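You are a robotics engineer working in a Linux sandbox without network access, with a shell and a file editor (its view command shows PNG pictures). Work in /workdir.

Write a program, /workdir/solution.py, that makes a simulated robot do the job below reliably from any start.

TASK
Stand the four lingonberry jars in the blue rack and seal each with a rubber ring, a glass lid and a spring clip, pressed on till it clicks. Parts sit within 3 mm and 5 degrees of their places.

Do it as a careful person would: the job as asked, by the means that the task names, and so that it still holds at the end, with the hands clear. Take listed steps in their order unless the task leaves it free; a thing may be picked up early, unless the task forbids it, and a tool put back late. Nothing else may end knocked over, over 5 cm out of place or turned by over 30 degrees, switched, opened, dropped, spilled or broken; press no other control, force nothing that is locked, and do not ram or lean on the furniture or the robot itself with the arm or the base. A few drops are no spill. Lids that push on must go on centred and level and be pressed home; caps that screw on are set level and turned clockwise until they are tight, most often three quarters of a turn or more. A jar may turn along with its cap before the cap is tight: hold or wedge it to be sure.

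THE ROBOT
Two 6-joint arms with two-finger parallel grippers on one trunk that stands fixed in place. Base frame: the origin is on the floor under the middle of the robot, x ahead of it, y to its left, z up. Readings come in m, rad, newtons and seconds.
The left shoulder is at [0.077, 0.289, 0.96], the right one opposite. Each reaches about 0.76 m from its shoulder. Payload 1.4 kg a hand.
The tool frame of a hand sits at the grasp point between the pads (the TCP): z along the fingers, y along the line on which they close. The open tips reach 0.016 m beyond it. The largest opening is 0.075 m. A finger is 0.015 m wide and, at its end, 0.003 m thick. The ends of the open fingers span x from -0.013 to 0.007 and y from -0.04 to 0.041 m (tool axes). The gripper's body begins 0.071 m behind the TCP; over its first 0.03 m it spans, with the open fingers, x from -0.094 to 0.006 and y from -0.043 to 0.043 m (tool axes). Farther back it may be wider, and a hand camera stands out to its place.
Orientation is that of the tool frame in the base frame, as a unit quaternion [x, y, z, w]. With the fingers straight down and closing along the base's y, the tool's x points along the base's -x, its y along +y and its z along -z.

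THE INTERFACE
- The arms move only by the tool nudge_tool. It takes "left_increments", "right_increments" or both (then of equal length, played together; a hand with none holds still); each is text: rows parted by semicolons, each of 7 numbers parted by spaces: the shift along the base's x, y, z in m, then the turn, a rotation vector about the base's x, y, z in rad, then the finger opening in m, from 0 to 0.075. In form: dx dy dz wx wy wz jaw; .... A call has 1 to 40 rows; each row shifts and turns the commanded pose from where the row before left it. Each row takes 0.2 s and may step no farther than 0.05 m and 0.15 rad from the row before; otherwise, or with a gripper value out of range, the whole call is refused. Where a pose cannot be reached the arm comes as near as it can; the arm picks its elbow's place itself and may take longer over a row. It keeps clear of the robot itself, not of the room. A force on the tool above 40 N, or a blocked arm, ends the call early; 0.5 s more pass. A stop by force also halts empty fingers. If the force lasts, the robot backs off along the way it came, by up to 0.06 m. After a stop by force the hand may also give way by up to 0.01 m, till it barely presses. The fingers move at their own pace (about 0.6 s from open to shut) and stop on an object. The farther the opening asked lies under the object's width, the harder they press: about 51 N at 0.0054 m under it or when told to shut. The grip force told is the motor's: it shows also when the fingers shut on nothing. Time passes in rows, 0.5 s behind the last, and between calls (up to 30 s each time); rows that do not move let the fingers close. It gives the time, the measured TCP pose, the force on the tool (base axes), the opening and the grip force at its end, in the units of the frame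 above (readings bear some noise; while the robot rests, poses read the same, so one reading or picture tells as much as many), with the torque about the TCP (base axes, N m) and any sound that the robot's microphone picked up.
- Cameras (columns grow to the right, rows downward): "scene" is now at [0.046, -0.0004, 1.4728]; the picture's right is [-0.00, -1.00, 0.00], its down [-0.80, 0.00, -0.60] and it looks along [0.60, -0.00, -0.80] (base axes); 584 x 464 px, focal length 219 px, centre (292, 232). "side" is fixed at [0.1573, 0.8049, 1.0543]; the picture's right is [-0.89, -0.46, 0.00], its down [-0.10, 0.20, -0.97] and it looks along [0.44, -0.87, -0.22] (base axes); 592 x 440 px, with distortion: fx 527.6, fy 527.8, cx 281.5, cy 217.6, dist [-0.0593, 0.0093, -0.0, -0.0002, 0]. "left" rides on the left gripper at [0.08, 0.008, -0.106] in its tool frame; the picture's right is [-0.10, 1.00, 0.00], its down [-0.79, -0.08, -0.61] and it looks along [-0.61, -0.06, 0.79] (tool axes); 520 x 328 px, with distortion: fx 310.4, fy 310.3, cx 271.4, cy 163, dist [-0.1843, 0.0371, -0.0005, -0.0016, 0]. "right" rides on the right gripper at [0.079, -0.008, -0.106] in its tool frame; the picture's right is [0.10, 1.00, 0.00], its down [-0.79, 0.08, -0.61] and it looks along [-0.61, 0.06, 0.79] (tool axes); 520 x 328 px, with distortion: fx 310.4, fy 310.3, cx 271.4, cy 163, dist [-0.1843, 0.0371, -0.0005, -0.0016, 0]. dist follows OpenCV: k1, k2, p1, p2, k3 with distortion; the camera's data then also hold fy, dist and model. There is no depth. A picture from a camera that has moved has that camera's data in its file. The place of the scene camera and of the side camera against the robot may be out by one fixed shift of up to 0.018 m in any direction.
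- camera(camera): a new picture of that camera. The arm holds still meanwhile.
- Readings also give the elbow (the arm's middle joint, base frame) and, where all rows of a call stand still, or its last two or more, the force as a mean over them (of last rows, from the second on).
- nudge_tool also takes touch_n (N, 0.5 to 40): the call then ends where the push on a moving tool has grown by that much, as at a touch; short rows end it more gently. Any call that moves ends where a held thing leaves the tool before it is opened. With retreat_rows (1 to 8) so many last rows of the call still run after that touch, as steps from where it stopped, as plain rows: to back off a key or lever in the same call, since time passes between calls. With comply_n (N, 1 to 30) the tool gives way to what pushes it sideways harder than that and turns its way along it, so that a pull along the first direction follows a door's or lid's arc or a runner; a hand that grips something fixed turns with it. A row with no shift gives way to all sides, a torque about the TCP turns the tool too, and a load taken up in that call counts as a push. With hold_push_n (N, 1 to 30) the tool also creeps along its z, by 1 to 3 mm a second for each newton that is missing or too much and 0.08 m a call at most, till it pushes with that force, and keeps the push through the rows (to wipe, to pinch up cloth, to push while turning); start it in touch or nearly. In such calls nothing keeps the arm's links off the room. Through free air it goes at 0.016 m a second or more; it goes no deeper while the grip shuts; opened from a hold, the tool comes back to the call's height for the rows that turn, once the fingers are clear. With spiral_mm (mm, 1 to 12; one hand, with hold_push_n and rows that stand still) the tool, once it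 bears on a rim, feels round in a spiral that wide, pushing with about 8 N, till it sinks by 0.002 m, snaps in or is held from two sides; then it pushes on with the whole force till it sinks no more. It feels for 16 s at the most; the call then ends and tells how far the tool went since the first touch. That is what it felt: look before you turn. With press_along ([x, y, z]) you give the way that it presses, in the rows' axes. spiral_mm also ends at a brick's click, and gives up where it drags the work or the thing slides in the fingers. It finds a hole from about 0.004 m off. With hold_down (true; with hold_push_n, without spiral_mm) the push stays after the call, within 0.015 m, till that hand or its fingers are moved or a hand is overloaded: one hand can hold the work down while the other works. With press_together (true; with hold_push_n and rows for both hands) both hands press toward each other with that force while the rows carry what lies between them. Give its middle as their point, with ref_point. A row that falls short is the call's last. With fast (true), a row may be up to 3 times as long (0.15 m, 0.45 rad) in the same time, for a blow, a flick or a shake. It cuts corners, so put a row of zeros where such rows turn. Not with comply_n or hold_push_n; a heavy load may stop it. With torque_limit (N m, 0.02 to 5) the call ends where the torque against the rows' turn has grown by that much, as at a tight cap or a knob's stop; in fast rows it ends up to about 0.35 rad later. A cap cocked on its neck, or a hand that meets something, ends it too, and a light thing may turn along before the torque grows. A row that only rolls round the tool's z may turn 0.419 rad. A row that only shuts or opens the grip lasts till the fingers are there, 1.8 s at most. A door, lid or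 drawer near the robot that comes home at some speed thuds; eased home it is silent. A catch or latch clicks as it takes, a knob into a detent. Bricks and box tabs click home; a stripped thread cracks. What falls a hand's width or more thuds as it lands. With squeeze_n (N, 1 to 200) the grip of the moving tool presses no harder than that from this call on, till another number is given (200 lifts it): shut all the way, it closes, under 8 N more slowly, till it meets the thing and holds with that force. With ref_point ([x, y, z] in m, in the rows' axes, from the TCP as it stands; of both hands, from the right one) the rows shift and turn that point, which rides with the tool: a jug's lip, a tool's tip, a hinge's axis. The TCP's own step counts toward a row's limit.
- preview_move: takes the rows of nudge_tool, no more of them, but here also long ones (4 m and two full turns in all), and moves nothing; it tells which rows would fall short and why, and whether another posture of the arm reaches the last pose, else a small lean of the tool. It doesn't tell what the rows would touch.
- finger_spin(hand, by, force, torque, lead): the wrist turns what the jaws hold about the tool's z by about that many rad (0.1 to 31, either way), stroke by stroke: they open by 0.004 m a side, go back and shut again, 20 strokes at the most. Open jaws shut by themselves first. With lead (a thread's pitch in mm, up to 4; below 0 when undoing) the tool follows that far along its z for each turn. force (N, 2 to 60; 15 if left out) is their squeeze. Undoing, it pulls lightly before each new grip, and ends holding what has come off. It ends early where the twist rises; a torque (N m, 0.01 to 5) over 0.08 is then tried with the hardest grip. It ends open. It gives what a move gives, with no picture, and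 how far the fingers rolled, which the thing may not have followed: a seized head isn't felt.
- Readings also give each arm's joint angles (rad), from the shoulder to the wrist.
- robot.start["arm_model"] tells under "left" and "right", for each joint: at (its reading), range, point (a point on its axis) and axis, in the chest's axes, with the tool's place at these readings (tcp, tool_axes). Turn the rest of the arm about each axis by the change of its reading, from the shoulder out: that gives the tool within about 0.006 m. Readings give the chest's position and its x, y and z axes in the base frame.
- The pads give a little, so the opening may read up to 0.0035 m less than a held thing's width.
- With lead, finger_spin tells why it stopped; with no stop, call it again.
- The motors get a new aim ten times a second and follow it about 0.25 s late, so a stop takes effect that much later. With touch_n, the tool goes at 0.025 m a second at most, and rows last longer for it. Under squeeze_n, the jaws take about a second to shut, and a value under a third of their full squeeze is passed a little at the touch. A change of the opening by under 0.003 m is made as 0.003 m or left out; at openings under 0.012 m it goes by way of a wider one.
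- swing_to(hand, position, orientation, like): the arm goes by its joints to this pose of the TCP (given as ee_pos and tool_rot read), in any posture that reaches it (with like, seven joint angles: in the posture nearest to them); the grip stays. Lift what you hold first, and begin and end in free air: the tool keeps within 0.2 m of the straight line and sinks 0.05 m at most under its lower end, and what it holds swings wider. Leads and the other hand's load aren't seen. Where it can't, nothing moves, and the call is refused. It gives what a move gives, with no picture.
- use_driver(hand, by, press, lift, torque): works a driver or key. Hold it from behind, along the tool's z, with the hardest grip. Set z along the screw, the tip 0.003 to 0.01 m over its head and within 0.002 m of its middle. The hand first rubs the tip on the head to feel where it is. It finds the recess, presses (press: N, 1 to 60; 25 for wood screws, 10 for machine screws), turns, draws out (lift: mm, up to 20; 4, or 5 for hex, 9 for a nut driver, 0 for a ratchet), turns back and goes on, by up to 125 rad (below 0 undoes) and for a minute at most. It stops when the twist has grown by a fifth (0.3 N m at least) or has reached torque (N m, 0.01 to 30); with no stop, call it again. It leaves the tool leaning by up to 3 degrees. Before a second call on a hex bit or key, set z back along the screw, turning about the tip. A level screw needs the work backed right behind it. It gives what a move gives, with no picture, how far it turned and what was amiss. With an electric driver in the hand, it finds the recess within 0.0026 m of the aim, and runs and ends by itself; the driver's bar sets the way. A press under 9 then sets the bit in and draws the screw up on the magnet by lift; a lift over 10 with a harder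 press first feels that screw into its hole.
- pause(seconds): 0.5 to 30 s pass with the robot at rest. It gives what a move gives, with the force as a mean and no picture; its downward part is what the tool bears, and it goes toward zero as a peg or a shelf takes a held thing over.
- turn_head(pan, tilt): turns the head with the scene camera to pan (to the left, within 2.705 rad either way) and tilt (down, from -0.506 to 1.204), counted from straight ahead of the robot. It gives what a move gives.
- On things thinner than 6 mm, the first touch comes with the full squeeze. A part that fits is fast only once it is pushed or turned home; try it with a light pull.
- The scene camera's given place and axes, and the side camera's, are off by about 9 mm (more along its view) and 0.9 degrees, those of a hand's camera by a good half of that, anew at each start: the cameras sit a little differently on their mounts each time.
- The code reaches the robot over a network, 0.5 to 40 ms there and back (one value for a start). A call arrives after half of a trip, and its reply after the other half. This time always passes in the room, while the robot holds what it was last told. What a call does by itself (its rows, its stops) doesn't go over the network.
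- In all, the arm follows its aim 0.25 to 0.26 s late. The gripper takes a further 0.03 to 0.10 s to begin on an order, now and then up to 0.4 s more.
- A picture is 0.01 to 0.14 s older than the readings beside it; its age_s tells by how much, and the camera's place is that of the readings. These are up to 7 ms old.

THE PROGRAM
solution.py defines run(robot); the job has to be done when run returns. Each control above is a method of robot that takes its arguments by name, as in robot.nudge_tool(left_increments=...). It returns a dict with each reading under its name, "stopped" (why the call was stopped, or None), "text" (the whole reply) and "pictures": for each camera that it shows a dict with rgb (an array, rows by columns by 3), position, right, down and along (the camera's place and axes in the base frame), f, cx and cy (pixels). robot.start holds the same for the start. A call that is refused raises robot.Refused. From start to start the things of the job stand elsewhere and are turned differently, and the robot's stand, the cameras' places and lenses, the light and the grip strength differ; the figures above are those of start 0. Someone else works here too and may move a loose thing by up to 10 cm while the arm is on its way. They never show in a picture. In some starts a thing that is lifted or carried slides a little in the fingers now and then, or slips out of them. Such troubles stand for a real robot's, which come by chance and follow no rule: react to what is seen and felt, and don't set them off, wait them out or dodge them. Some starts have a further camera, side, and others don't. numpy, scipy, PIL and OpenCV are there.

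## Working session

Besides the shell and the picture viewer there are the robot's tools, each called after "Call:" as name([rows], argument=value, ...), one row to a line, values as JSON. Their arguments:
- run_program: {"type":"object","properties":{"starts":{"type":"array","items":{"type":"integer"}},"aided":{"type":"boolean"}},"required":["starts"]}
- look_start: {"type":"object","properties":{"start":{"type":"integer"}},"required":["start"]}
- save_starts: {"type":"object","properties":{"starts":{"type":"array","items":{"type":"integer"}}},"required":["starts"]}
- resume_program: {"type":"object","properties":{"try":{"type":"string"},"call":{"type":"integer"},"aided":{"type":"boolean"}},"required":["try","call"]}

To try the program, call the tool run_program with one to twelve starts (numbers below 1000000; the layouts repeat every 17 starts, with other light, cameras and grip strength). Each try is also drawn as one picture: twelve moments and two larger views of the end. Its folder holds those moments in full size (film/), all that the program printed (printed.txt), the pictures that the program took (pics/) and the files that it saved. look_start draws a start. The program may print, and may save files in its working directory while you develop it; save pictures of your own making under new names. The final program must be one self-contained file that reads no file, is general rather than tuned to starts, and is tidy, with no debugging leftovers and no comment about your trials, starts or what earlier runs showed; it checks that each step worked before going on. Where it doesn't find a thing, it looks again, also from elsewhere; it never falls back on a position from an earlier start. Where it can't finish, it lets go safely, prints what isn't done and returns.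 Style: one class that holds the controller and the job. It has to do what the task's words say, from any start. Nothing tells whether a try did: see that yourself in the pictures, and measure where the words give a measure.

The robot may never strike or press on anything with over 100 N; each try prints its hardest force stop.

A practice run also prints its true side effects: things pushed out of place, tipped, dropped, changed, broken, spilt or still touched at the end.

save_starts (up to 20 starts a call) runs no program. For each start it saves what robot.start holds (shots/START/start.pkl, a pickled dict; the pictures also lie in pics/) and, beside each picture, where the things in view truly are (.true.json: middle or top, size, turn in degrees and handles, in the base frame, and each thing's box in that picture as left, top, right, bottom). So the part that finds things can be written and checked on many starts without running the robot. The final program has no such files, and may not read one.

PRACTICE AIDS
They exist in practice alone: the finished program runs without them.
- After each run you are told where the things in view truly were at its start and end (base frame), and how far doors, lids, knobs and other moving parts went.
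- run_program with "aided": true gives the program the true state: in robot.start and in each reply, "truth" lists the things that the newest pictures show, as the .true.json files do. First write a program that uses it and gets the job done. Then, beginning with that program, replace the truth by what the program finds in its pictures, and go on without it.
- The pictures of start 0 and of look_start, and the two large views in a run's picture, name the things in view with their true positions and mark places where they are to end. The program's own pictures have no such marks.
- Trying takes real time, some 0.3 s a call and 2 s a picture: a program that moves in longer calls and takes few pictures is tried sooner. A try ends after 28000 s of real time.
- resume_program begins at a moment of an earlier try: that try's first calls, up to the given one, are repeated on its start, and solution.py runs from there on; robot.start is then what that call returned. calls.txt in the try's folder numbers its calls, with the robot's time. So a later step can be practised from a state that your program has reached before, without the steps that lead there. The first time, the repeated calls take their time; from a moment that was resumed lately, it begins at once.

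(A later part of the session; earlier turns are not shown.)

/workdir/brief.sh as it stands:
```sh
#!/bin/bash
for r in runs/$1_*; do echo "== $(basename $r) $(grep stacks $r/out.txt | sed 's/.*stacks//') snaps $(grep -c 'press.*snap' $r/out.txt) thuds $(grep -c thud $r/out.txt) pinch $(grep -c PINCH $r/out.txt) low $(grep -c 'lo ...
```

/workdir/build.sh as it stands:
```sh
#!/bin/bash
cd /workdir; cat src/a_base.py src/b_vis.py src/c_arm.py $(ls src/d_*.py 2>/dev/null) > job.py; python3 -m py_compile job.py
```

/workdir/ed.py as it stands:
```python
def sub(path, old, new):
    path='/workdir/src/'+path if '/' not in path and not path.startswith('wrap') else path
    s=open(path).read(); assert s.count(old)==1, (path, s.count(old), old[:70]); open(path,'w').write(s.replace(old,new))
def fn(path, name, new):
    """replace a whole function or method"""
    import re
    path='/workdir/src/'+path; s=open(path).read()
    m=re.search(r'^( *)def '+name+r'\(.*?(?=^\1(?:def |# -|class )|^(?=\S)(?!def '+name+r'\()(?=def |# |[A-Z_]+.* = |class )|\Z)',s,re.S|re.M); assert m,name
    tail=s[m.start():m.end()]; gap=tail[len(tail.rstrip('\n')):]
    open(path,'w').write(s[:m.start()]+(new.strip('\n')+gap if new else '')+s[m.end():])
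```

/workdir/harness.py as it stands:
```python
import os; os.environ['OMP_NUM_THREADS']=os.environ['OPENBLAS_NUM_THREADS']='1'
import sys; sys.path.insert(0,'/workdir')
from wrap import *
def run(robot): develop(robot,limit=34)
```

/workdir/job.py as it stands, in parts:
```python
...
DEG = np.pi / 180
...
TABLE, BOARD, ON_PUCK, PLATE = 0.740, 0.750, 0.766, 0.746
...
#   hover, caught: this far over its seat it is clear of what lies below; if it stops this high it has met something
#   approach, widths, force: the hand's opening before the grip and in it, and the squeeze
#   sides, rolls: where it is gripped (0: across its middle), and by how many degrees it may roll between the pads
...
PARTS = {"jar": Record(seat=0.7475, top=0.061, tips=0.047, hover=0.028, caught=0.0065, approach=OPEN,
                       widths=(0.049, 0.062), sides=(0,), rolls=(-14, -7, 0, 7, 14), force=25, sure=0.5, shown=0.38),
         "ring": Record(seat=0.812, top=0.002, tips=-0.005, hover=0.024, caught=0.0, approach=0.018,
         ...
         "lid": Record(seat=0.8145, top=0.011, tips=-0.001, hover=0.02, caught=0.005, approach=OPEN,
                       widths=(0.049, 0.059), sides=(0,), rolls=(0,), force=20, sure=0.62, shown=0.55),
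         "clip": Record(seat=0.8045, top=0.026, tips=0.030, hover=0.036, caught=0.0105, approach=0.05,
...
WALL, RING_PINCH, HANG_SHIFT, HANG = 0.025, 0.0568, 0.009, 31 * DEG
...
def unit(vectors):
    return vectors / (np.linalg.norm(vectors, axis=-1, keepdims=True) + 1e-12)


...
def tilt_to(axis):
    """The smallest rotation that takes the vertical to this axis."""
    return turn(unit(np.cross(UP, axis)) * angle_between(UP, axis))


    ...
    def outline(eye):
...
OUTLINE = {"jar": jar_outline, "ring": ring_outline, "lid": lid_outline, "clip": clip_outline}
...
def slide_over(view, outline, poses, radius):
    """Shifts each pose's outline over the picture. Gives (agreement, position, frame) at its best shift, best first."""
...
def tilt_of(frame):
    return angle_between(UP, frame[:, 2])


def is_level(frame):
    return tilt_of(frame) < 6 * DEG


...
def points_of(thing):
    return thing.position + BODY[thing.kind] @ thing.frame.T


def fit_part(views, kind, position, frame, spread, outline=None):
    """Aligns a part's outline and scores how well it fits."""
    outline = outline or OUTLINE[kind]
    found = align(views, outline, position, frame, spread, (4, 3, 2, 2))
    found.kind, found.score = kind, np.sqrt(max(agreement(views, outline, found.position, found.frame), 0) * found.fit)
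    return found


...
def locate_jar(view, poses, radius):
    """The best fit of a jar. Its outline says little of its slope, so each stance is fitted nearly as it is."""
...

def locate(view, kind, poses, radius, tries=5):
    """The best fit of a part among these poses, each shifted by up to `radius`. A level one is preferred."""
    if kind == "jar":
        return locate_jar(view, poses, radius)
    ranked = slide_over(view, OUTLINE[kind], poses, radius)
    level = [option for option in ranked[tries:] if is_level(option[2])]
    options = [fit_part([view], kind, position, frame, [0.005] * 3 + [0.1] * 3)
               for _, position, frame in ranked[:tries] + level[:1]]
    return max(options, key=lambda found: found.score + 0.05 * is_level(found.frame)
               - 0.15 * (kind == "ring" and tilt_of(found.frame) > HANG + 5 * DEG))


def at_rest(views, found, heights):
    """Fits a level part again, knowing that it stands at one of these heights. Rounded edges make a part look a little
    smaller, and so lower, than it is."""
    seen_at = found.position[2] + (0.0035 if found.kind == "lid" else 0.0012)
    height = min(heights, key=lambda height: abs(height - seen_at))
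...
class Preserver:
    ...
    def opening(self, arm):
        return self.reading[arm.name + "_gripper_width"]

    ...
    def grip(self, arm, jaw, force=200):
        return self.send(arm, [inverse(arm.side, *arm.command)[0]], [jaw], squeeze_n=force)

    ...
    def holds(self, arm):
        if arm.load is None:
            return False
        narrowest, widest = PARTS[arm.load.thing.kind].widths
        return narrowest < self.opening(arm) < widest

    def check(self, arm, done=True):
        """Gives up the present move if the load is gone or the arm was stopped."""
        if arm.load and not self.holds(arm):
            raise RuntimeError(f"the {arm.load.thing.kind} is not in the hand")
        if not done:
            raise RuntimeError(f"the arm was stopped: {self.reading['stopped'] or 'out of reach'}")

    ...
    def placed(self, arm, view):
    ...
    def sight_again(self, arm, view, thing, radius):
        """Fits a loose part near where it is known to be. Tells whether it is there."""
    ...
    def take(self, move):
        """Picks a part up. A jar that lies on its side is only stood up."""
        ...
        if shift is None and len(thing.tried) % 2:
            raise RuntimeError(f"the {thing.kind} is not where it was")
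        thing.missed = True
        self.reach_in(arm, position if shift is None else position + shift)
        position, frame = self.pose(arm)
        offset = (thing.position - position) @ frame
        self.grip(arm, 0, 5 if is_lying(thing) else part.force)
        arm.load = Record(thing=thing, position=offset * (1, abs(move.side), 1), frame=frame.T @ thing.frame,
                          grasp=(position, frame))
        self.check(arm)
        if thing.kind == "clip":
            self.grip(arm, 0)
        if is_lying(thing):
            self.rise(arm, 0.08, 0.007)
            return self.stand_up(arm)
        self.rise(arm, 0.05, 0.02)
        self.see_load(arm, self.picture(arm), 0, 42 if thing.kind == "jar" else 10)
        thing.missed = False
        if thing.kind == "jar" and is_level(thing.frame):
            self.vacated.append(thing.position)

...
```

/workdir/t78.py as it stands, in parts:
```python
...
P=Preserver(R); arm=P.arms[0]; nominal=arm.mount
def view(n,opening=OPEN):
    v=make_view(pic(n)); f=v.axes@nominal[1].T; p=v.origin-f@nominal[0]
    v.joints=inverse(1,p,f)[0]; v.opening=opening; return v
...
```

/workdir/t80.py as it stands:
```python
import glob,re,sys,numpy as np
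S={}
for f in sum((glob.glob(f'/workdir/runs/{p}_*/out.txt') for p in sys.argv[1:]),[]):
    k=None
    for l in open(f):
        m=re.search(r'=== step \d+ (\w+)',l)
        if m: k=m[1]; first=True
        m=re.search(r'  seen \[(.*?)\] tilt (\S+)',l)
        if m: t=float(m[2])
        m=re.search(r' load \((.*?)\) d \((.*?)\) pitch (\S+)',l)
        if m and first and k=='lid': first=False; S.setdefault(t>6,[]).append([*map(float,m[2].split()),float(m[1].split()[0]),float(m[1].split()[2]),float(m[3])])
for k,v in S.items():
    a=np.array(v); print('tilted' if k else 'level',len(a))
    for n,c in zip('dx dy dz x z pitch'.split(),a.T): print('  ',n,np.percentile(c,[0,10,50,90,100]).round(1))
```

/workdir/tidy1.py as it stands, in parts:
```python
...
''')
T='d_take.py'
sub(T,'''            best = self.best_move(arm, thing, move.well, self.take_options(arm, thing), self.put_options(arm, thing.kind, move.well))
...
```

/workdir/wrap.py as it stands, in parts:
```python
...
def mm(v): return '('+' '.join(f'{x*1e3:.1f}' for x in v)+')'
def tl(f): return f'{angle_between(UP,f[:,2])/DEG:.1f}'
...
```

```bash
cd /workdir && python3 - <<'EOF'
from ed import *
fn('b_vis.py','locate','''
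def locate(view, kind, poses, radius, tries=5):
    """The best fit of a part among these poses, each shifted by up to `radius`. A level one is preferred. One that lies
    deep in the table has taken a reflection inside the part for its outline."""
    def rating(found):
        sunk = max(TABLE - 0.008 - points_of(found)[:, 2].min(), 0)
        steep = kind == "ring" and tilt_of(found.frame) > HANG + 5 * DEG
        return found.score + 0.05 * is_level(found.frame) - 0.15 * steep - 20 * sunk

    if kind == "jar":
        return locate_jar(view, poses, radius)
    ranked = slide_over(view, OUTLINE[kind], poses, radius)
    level = [option for option in ranked[tries:] if is_level(option[2])]
    return max((fit_part([view], kind, position, frame, [0.005] * 3 + [0.1] * 3)
                for _, position, frame in ranked[:tries] + level[:1]), key=rating)
''')
sub('a_base.py','widths=(0.049, 0.062)','widths=(0.054, 0.062)')
sub('a_base.py','widths=(0.049, 0.059)','widths=(0.053, 0.059)')
sub('a_base.py',"the hand's opening before the grip and in it, and the squeeze","the hand's opening before the grip and in a good one, and the squeeze")
sub('c_arm.py','return narrowest < self.opening(arm) < widest','return 0.91 * narrowest < self.opening(arm) < widest')
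sub('d_take.py','''                          grasp=(position, frame))
        self.check(arm)
''','''                          grasp=(position, frame))
        if self.opening(arm) < part.widths[0]:
            self.grip(arm, part.approach)
            raise RuntimeError(f"the fingers have missed the {thing.kind} or its middle")
        self.check(arm)
''')
EOF
./build.sh; awk 'length>120' job.py | wc -l; sed -n '/^BODY/,/^$/p' src/a_base.py; cat > t79.py <<'EOF'
from t78 import *
ax=tilt_to(unit(np.array([.17,0,.98])))
for n in ('629_left','633_left','635_left'):
  for p0 in ([.53,.17,.736],[.536,.171,.724]):
    t=Record(kind='lid',position=np.array(p0),frame=ax); P.things=[t]
    ok=P.sight_again(arm,P.placed(arm,view(n)),t,0.02); print(n,ok,mm(t.position),tl(t.frame),round(t.score,2))
EOF
python3 t79.py; grep -h " load " runs/07[45]_*/out.txt | awk '{print $NF}' | sort -n | awk '$1>0.04' | head -3
```

```text
0
BODY = {"jar": cylinder(0.029, 0, 0.073), "ring": cylinder(0.029, 0, 0.004), "lid": cylinder(0.028, 0, 0.013),
        "clip": cylinder(0.036, 0, 0.045)}

True [ 0.3844 -0.0468  0.746 ]
629_left True (521.8 171.1 742.2) 14.5 0.75
629_left True (521.7 171.1 742.3) 14.5 0.73
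633_left True (521.5 170.8 741.8) 14.5 0.77
633_left True (522.2 170.8 740.5) 12.0 0.8
635_left True (526.0 169.6 738.4) 11.7 0.74
635_left True (521.7 170.2 741.8) 12.0 0.8
0.0546
0.0546
0.0547
```

```bash
cd /workdir && cp job.py old/final_v3.py && cp -r src old/src_v3 && cp harness.py solution.py
```

```text
(no output)
```

Call:
run_program(starts=[1007,1012,1013,1014,1015,1016], aided=true)

```text
start 1007: the program ran to its end; ended at 1159 s after 746 calls; force stops 0; side effects: none; picture: runs/080_start1007/film.png
truly, at the start (base frame, m): preserving rack middle [0.392, -0.046, 0.759], turned -90.0 degrees; lingonberry jar middle [0.577, 0.333, 0.768], turned -89.0 degrees; rubber ring middle [0.46, 0.13, 0.767], turned -90.0 degrees; glass lid middle [0.517, 0.169, 0.754], turned -93.0 degrees; lingonberry jar middle [0.378, -0.377, 0.786], turned -88.0 degrees; rubber ring middle [0.463, -0.257, 0.767], turned -89.0 degrees; glass lid middle [0.495, -0.374, 0.756], turned 70.0 degrees; lingonberry jar middle [0.29, 0.368, 0.786], turned 150.0 degrees; rubber ring middle [0.29, 0.13, 0.767], turned -90.0 degrees; glass lid middle [0.263, 0.251, 0.756], turned 130.0 degrees; lingonberry jar middle [0.269, -0.493, 0.786], turned 31.0 degrees; rubber ring middle [0.293, -0.26, 0.767], turned -89.0 degrees; glass lid middle [0.53, -0.458, 0.753], turned 17.0 degrees; spring clip middle [0.382, 0.13, 0.772], turned -90.0 degrees; spring clip middle [0.437, -0.463, 0.772], turned -151.0 degrees; spring clip middle [0.372, 0.237, 0.772], turned -136.0 degrees
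truly, at the end (base frame, m): preserving rack middle [0.392, -0.046, 0.759], turned -90.0 degrees; lingonberry jar middle [0.442, 0.005, 0.784], turned -158.0 degrees; rubber ring middle [0.442, 0.005, 0.813], turned -121.0 degrees; glass lid middle [0.443, -0.094, 0.821], turned -137.0 degrees; lingonberry jar middle [0.444, -0.095, 0.784], turned -39.0 degrees; rubber ring middle [0.344, -0.096, 0.813], turned -77.0 degrees; glass lid middle [0.344, -0.096, 0.821], turned 86.0 degrees; lingonberry jar middle [0.342, 0.004, 0.784], turned 87.0 degrees; rubber ring middle [0.342, 0.004, 0.813], turned 168.0 degrees; glass lid middle [0.343, 0.003, 0.821], turned 157.0 degrees; lingonberry jar middle [0.344, -0.096, 0.784], turned 141.0 degrees; rubber ring middle [0.444, -0.094, 0.813], turned -68.0 degrees; glass lid middle [0.443, 0.005, 0.821], turned 60.0 degrees; spring clip middle [0.449, 0.004, 0.826], turned -99.0 degrees; spring clip middle [0.35, -0.096, 0.826], turned -91.0 degrees; spring clip middle [0.343, -0.003, 0.826], turned -173.0 degrees

start 1012: the program ran to its end; ended at 1208 s after 758 calls; force stops 0; side effects: none; picture: runs/080_start1012/film.png
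truly, at the start (base frame, m): preserving rack middle [0.476, -0.114, 0.759], turned -95.0 degrees; lingonberry jar middle [0.605, 0.291, 0.786], turned 56.0 degrees; rubber ring middle [0.56, 0.07, 0.767], turned -91.0 degrees; glass lid middle [0.616, 0.168, 0.754], turned -19.0 degrees; lingonberry jar middle [0.635, -0.512, 0.781], turned 87.0 degrees; rubber ring middle [0.551, -0.304, 0.767], turned -87.0 degrees; glass lid middle [0.611, -0.396, 0.754], turned -159.0 degrees; lingonberry jar middle [0.351, 0.315, 0.786], turned 25.0 degrees; rubber ring middle [0.39, 0.073, 0.767], turned -91.0 degrees; glass lid middle [0.478, 0.272, 0.756], turned -91.0 degrees; lingonberry jar middle [0.394, -0.514, 0.786], turned -87.0 degrees; rubber ring middle [0.382, -0.314, 0.767], turned -87.0 degrees; glass lid middle [0.479, -0.509, 0.756], turned -87.0 degrees; spring clip middle [0.482, 0.072, 0.772], turned -91.0 degrees; spring clip middle [0.524, -0.404, 0.772], turned -87.0 degrees; spring clip middle [0.44, 0.165, 0.772], turned -102.0 degrees
truly, at the end (base frame, m): preserving rack middle [0.476, -0.114, 0.759], turned -95.0 degrees; lingonberry jar middle [0.422, -0.159, 0.784], turned -45.0 degrees; rubber ring middle [0.432, -0.059, 0.813], turned -130.0 degrees; glass lid middle [0.528, -0.069, 0.821], turned -49.0 degrees; lingonberry jar middle [0.522, -0.168, 0.784], turned 123.0 degrees; rubber ring middle [0.422, -0.158, 0.813], turned -33.0 degrees; glass lid middle [0.522, -0.167, 0.821], turned -152.0 degrees; lingonberry jar middle [0.431, -0.059, 0.784], turned -20.0 degrees; rubber ring middle [0.528, -0.069, 0.813], turned -104.0 degrees; glass lid middle [0.431, -0.059, 0.821], turned -114.0 degrees; lingonberry jar middle [0.529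, -0.069, 0.784], turned -27.0 degrees; rubber ring middle [0.521, -0.168, 0.813], turned -81.0 degrees; glass lid middle [0.422, -0.159, 0.821], turned -52.0 degrees; spring clip middle [0.536, -0.069, 0.826], turned -89.0 degrees; spring clip middle [0.427, -0.154, 0.826], turned -52.0 degrees; spring clip middle [0.436, -0.063, 0.826], turned -127.0 degrees

start 1013: the program ran to its end; ended at 1174 s after 755 calls; force stops 0; side effects: none; picture: runs/080_start1013/film.png
truly, at the start (base frame, m): preserving rack middle [0.501, -0.092, 0.759], turned -90.0 degrees; lingonberry jar middle [0.6, 0.308, 0.786], turned 125.0 degrees; rubber ring middle [0.561, 0.094, 0.767], turned -92.0 degrees; glass lid middle [0.583, 0.22, 0.756], turned -175.0 degrees; lingonberry jar middle [0.632, -0.501, 0.776], turned 30.0 degrees; rubber ring middle [0.56, -0.3, 0.767], turned -90.0 degrees; glass lid middle [0.525, -0.515, 0.756], turned -146.0 degrees; lingonberry jar middle [0.392, 0.331, 0.786], turned -118.0 degrees; rubber ring middle [0.391, 0.099, 0.767], turned -92.0 degrees; glass lid middle [0.484, 0.31, 0.756], turned 165.0 degrees; lingonberry jar middle [0.391, -0.613, 0.768], turned 9.0 degrees; rubber ring middle [0.39, -0.3, 0.767], turned -90.0 degrees; glass lid middle [0.667, -0.332, 0.746], turned -102.0 degrees; spring clip middle [0.483, 0.096, 0.772], turned -92.0 degrees; spring clip middle [0.541, -0.395, 0.772], turned 105.0 degrees; spring clip middle [0.462, 0.203, 0.772], turned -26.0 degrees
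truly, at the end (base frame, m): preserving rack middle [0.501, -0.092, 0.759], turned -90.0 degrees; lingonberry jar middle [0.55, -0.042, 0.784], turned 90.0 degrees; rubber ring middle [0.452, -0.04, 0.813], turned -121.0 degrees; glass lid middle [0.453, -0.04, 0.821], turned 153.0 degrees; lingonberry jar middle [0.55, -0.142, 0.784], turned 67.0 degrees; rubber ring middle [0.551, -0.042, 0.813], turned -47.0 degrees; glass lid middle [0.55, -0.141, 0.821], turned -103.0 degrees; lingonberry jar middle [0.452, -0.041, 0.784], turned -166.0 degrees; rubber ring middle [0.549, -0.142, 0.813], turned -111.0 degrees; glass lid middle [0.451, -0.142, 0.821], turned 119.0 degrees; lingonberry jar middle [0.45, -0.142, 0.784], turned 176.0 degrees; rubber ring middle [0.45, -0.142, 0.813], turned -61.0 degrees; glass lid middle [0.551, -0.041, 0.821], turned -55.0 degrees; spring clip middle [0.557, -0.044, 0.826], turned -107.0 degrees; spring clip middle [0.545, -0.146, 0.826], turned 134.0 degrees; spring clip middle [0.457, -0.036, 0.826], turned -51.0 degrees

start 1014: the program ran to its end; ended at 1005 s after 657 calls; force stops 0; side effects: none; picture: runs/080_start1014/film.png
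truly, at the start (base frame, m): preserving rack middle [0.406, -0.072, 0.759], turned -88.0 degrees; lingonberry jar middle [0.573, 0.343, 0.768], turned 89.0 degrees; rubber ring middle [0.46, 0.13, 0.767], turned -90.0 degrees; glass lid middle [0.462, 0.251, 0.756], turned 0.0 degrees; lingonberry jar middle [0.485, -0.449, 0.786], turned 75.0 degrees; rubber ring middle [0.46, -0.25, 0.767], turned -90.0 degrees; glass lid middle [0.477, -0.365, 0.756], turned 1.0 degrees; lingonberry jar middle [0.246, 0.373, 0.786], turned -53.0 degrees; rubber ring middle [0.29, 0.13, 0.767], turned -90.0 degrees; glass lid middle [0.391, 0.347, 0.756], turned 5.0 degrees; lingonberry jar middle [0.257, -0.434, 0.786], turned 99.0 degrees; rubber ring middle [0.29, -0.25, 0.767], turned -90.0 degrees; glass lid middle [0.381, -0.361, 0.756], turned 88.0 degrees; spring clip middle [0.382, 0.13, 0.772], turned -90.0 degrees; spring clip middle [0.381, -0.247, 0.772], turned -65.0 degrees; spring clip middle [0.276, 0.243, 0.772], turned 106.0 degrees
truly, at the end (base frame, m): preserving rack middle [0.406, -0.072, 0.759], turned -88.0 degrees; lingonberry jar middle [0.454, -0.021, 0.784], turned 60.0 degrees; rubber ring middle [0.356, -0.023, 0.813], turned -74.0 degrees; glass lid middle [0.354, -0.023, 0.821], turned -40.0 degrees; lingonberry jar middle [0.358, -0.123, 0.784], turned 126.0 degrees; rubber ring middle [0.358, -0.123, 0.813], turned -79.0 degrees; glass lid middle [0.359, -0.122, 0.821], turned 42.0 degrees; lingonberry jar middle [0.355, -0.024, 0.784], turned -122.0 degrees; rubber ring middle [0.455, -0.021, 0.813], turned -105.0 degrees; glass lid middle [0.455, -0.02, 0.821], turned -40.0 degrees; lingonberry jar middle [0.457, -0.12, 0.784],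 turned 160.0 degrees; rubber ring middle [0.457, -0.12, 0.813], turned -101.0 degrees; glass lid middle [0.458, -0.12, 0.821], turned 139.0 degrees; spring clip middle [0.461, -0.023, 0.826], turned -107.0 degrees; spring clip middle [0.462, -0.116, 0.826], turned -49.0 degrees; spring clip middle [0.348, -0.025, 0.826], turned 101.0 degrees

start 1015: the program ran to its end; ended at 1031 s after 672 calls; force stops 0; side effects: none; picture: runs/080_start1015/film.png
truly, at the start (base frame, m): preserving rack middle [0.407, -0.065, 0.759], turned -94.0 degrees; lingonberry jar middle [0.46, 0.33, 0.786], turned -90.0 degrees; rubber ring middle [0.46, 0.13, 0.767], turned -90.0 degrees; glass lid middle [0.572, 0.319, 0.746], turned -94.0 degrees; lingonberry jar middle [0.542, -0.425, 0.776], turned 11.0 degrees; rubber ring middle [0.451, -0.254, 0.767], turned -90.0 degrees; glass lid middle [0.506, -0.339, 0.754], turned 29.0 degrees; lingonberry jar middle [0.277, 0.368, 0.786], turned -161.0 degrees; rubber ring middle [0.29, 0.13, 0.767], turned -90.0 degrees; glass lid middle [0.375, 0.33, 0.756], turned -90.0 degrees; lingonberry jar middle [0.262, -0.429, 0.786], turned -97.0 degrees; rubber ring middle [0.281, -0.253, 0.767], turned -90.0 degrees; glass lid middle [0.398, -0.341, 0.756], turned 8.0 degrees; spring clip middle [0.397, 0.218, 0.772], turned -120.0 degrees; spring clip middle [0.372, -0.251, 0.772], turned -65.0 degrees; spring clip middle [0.233, 0.225, 0.77], turned -165.0 degrees
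truly, at the end (base frame, m): preserving rack middle [0.407, -0.066, 0.759], turned -94.0 degrees; lingonberry jar middle [0.354, -0.112, 0.784], turned -147.0 degrees; rubber ring middle [0.362, -0.012, 0.813], turned -118.0 degrees; glass lid middle [0.461, -0.019, 0.821], turned -130.0 degrees; lingonberry jar middle [0.461, -0.02, 0.784], turned 49.0 degrees; rubber ring middle [0.354, -0.112, 0.813], turned -73.0 degrees; glass lid middle [0.454, -0.119, 0.821], turned 43.0 degrees; lingonberry jar middle [0.362, -0.012, 0.784], turned 108.0 degrees; rubber ring middle [0.461, -0.019, 0.813], turned -105.0 degrees; glass lid middle [0.363, -0.012, 0.821], turned -140.0 degrees; lingonberry jar middle [0.453, -0.119, 0.784], turned -36.0 degrees; rubber ring middle [0.453, -0.119, 0.813], turned -103.0 degrees; glass lid middle [0.355, -0.111, 0.821], turned 64.0 degrees; spring clip middle [0.357, -0.118, 0.826], turned -159.0 degrees; spring clip middle [0.458, -0.115, 0.826], turned -49.0 degrees; spring clip middle [0.356, -0.008, 0.826], turned 50.0 degrees

start 1016: the program ran to its end; ended at 1196 s after 797 calls; force stops 0; side effects: none; picture: runs/080_start1016/film.png
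truly, at the start (base frame, m): preserving rack middle [0.445, -0.052, 0.759], turned -87.0 degrees; lingonberry jar middle [0.51, 0.33, 0.786], turned -90.0 degrees; rubber ring middle [0.51, 0.13, 0.767], turned -90.0 degrees; glass lid middle [0.626, 0.264, 0.746], turned -54.0 degrees; lingonberry jar middle [0.601, -0.464, 0.776], turned 119.0 degrees; rubber ring middle [0.49, -0.256, 0.767], turned -87.0 degrees; glass lid middle [0.547, -0.34, 0.755], turned 77.0 degrees; lingonberry jar middle [0.303, 0.23, 0.786], turned -20.0 degrees; rubber ring middle [0.34, 0.13, 0.767], turned -90.0 degrees; glass lid middle [0.425, 0.33, 0.756], turned -90.0 degrees; lingonberry jar middle [0.289, -0.445, 0.786], turned 11.0 degrees; rubber ring middle [0.32, -0.266, 0.767], turned -87.0 degrees; glass lid middle [0.43, -0.367, 0.756], turned 12.0 degrees; spring clip middle [0.32, 0.373, 0.765], turned -13.0 degrees; spring clip middle [0.411, -0.258, 0.772], turned -62.0 degrees; spring clip middle [0.402, 0.223, 0.772], turned 26.0 degrees
truly, at the end (base frame, m): preserving rack middle [0.445, -0.052, 0.759], turned -87.0 degrees; lingonberry jar middle [0.492, 0.001, 0.784], turned -130.0 degrees; rubber ring middle [0.491, 0.001, 0.813], turned -128.0 degrees; glass lid middle [0.491, 0.001, 0.821], turned -86.0 degrees; lingonberry jar middle [0.498, -0.099, 0.784], turned 161.0 degrees; rubber ring middle [0.499, -0.099, 0.813], turned -66.0 degrees; glass lid middle [0.499, -0.099, 0.821], turned 106.0 degrees; lingonberry jar middle [0.392, -0.004, 0.784], turned -49.0 degrees; rubber ring middle [0.391, -0.004, 0.813], turned -112.0 degrees; glass lid middle [0.391, -0.004, 0.821], turned -139.0 degrees; lingonberry jar middle [0.398, -0.103, 0.784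], turned 104.0 degrees; rubber ring middle [0.398, -0.103, 0.813], turned -89.0 degrees; glass lid middle [0.398, -0.103, 0.821], turned 68.0 degrees; spring clip middle [0.398, -0.005, 0.826], turned -104.0 degrees; spring clip middle [0.4, -0.097, 0.826], turned -17.0 degrees; spring clip middle [0.491, 0.008, 0.826], turned 3.0 degrees
```

```bash
cd /workdir && cp job.py solution.py; ./brief.sh 080; python3 t80.py 080
```

```text
== 080_start1007  [4, 4, 4, 4] snaps 4 thuds 0 pinch 0 low 1
== 080_start1012  [4, 4, 4, 4] snaps 4 thuds 0 pinch 2 low 2
[158 241s] TROUBLE the jar is not where it was
[215 337s] TROUBLE the jar is not in the hand
[505 782s]  EXAMINE lid missing tilt 0.0 0.83 (-1.2 -1.0 -0.1) truth (0.824, 8, '(4.0 1.0)')
== 080_start1013  [4, 4, 4, 4] snaps 4 thuds 0 pinch 1 low 1
[196 301s] TROUBLE the jar is not where it was
== 080_start1014  [4, 4, 4, 4] snaps 4 thuds 0 pinch 0 low 0
== 080_start1015  [4, 4, 4, 4] snaps 4 thuds 0 pinch 0 low 2
== 080_start1016  [4, 4, 4, 4] snaps 4 thuds 0 pinch 2 low 0
[641 940s] TROUBLE the clip is not where it was
[655 956s] TROUBLE the clip is not where it was
level 18
   dx [-2.7 -1.2 -0.4  0.5  1.2]
   dy [-1.  -0.7 -0.2  0.2  0.6]
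   dz [-0.7  0.2  2.8  4.8  5.9]
   x [2.1 3.  4.7 6.9 7.9]
   z [17.6 18.8 20.3 21.4 22.7]
   pitch [ 2.6  7.5 15.  28.  34.5]
tilted 6
   dx [-3.1 -2.2 -0.4  1.1  1.5]
   dy [-1.  -0.8 -0.2  0.4  0.5]
   dz [-4.3 -3.4 -0.6  4.9  7.2]
   x [4.9 5.1 6.1 8.8 9.3]
   z [11.3 12.8 17.1 20.8 21.8]
   pitch [25.5 25.6 27.8 42.3 46.3]
```

```bash
cd /workdir; for r in runs/080_*; do awk -v r=$(basename $r) '/=== step/{k=$6} /lower False/{print r,k,$0}' $r/out.txt; done | cut -c1-120; echo; for r in runs/07[45]_*; do awk '/=== step/{k=$6} /lower False/{print k}' $r/out.txt; done | sort | uniq -c; grep -A12 "^\[49[0-9] .*lower\|^\[48[0-9] .*lower" runs/080_start1012/out.txt | cut -c1-130 | head -20; grep -B4 -A3 "not in the hand" runs/080_start1012/out.txt | cut -c1-130
```

```text
080_start1007 lid [503 762s]  lower False load off seat (1.6 -0.0 5.3)
080_start1012 lid [589 914s]  lower False load off seat (4.5 -5.3 6.1)
080_start1012 lid [596 927s]  lower False load off seat (3.5 -5.5 6.2)
080_start1013 clip [633 968s]  lower False load off seat (14.2 7.6 19.9)
080_start1015 jar [160 245s]  lower False load off seat (3.4 3.3 12.5)
080_start1015 lid [430 636s]  lower False load off seat (3.7 -3.6 5.6)

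      1 clip
      6 jar
      6 lid
[499 775s]  lower True load off seat (1.8 -0.5 6.5)
[505 782s]  EXAMINE lid missing tilt 0.0 0.83 (-1.2 -1.0 -0.1) truth (0.824, 8, '(4.0 1.0)')
[513 792s]  jar ('(0.4 -3.2 -0.4)', 0.66)
[513 792s]  EXAMINE lid crooked tilt 0.3 0.82 (4.1 -2.5 3.5) truth (0.824, 8, '(4.0 1.0)')
[513 792s]  PINCH
[517 799s]  jar ('(2.1 1.0 0.6)', 0.63)
[519 804s]  in err (-0.7 -1.5 -1.0)
[527 815s]  jar ('(2.8 1.4 0.1)', 0.68)
[527 815s]  EXAMINE lid seated tilt 0.1 0.90 (0.6 2.7 3.0) truth (0.821, 0, '(0.0 0.0)')
[527 815s] === step 13 lid known 2 plan 0.7s left [0.477 0.255 0.742] tilt 2.4 cost 0.6 lean 20 yaw -36 side 0
[533 826s]  seen [0.4838 0.2597 0.7491] tilt 0.2 score 0.79 ([0.48, 0.274, 0.756], 0)
[537 831s]  again (1.9 -2.3 0.0)
[539 836s]  in err (0.5 -1.5 1.2)
[209 327s]  again (0.2 -0.4 0.0)
[210 331s]  in err (-0.8 1.7 -2.6)
[214 334s]  load (32.0 -0.0 54.2) d (-2.5 -8.0 -9.4) pitch 45.6 roll 10.2 score 0.28/0.00 w 0.0578
[215 337s]   ! left ['stopped in row 1 (left hand): the held thing left the tool; the commanded pose is now the measured one']
[215 337s] TROUBLE the jar is not in the hand
[218 340s] === step 6 jar known 1 plan 0.2s left [0.612 0.271 0.75 ] tilt 0.0 cost 2.4 lean 35 yaw 42 side 0
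[222 347s]  seen [0.6058 0.2677 0.7498] tilt 0.1 score 0.60 ([0.598, 0.288, 0.786], 0)
[228 357s]  again (1.0 2.4 0.0)
```

```bash
cd /workdir && cp old/final_v3.py solution.py && cmp solution.py job.py && python3 -m pyflakes solution.py 2>&1 | head; md5sum solution.py
```

```text
python3.13: No module named pyflakes
440437b3242d929e0b60ced0844941aa  solution.py
```

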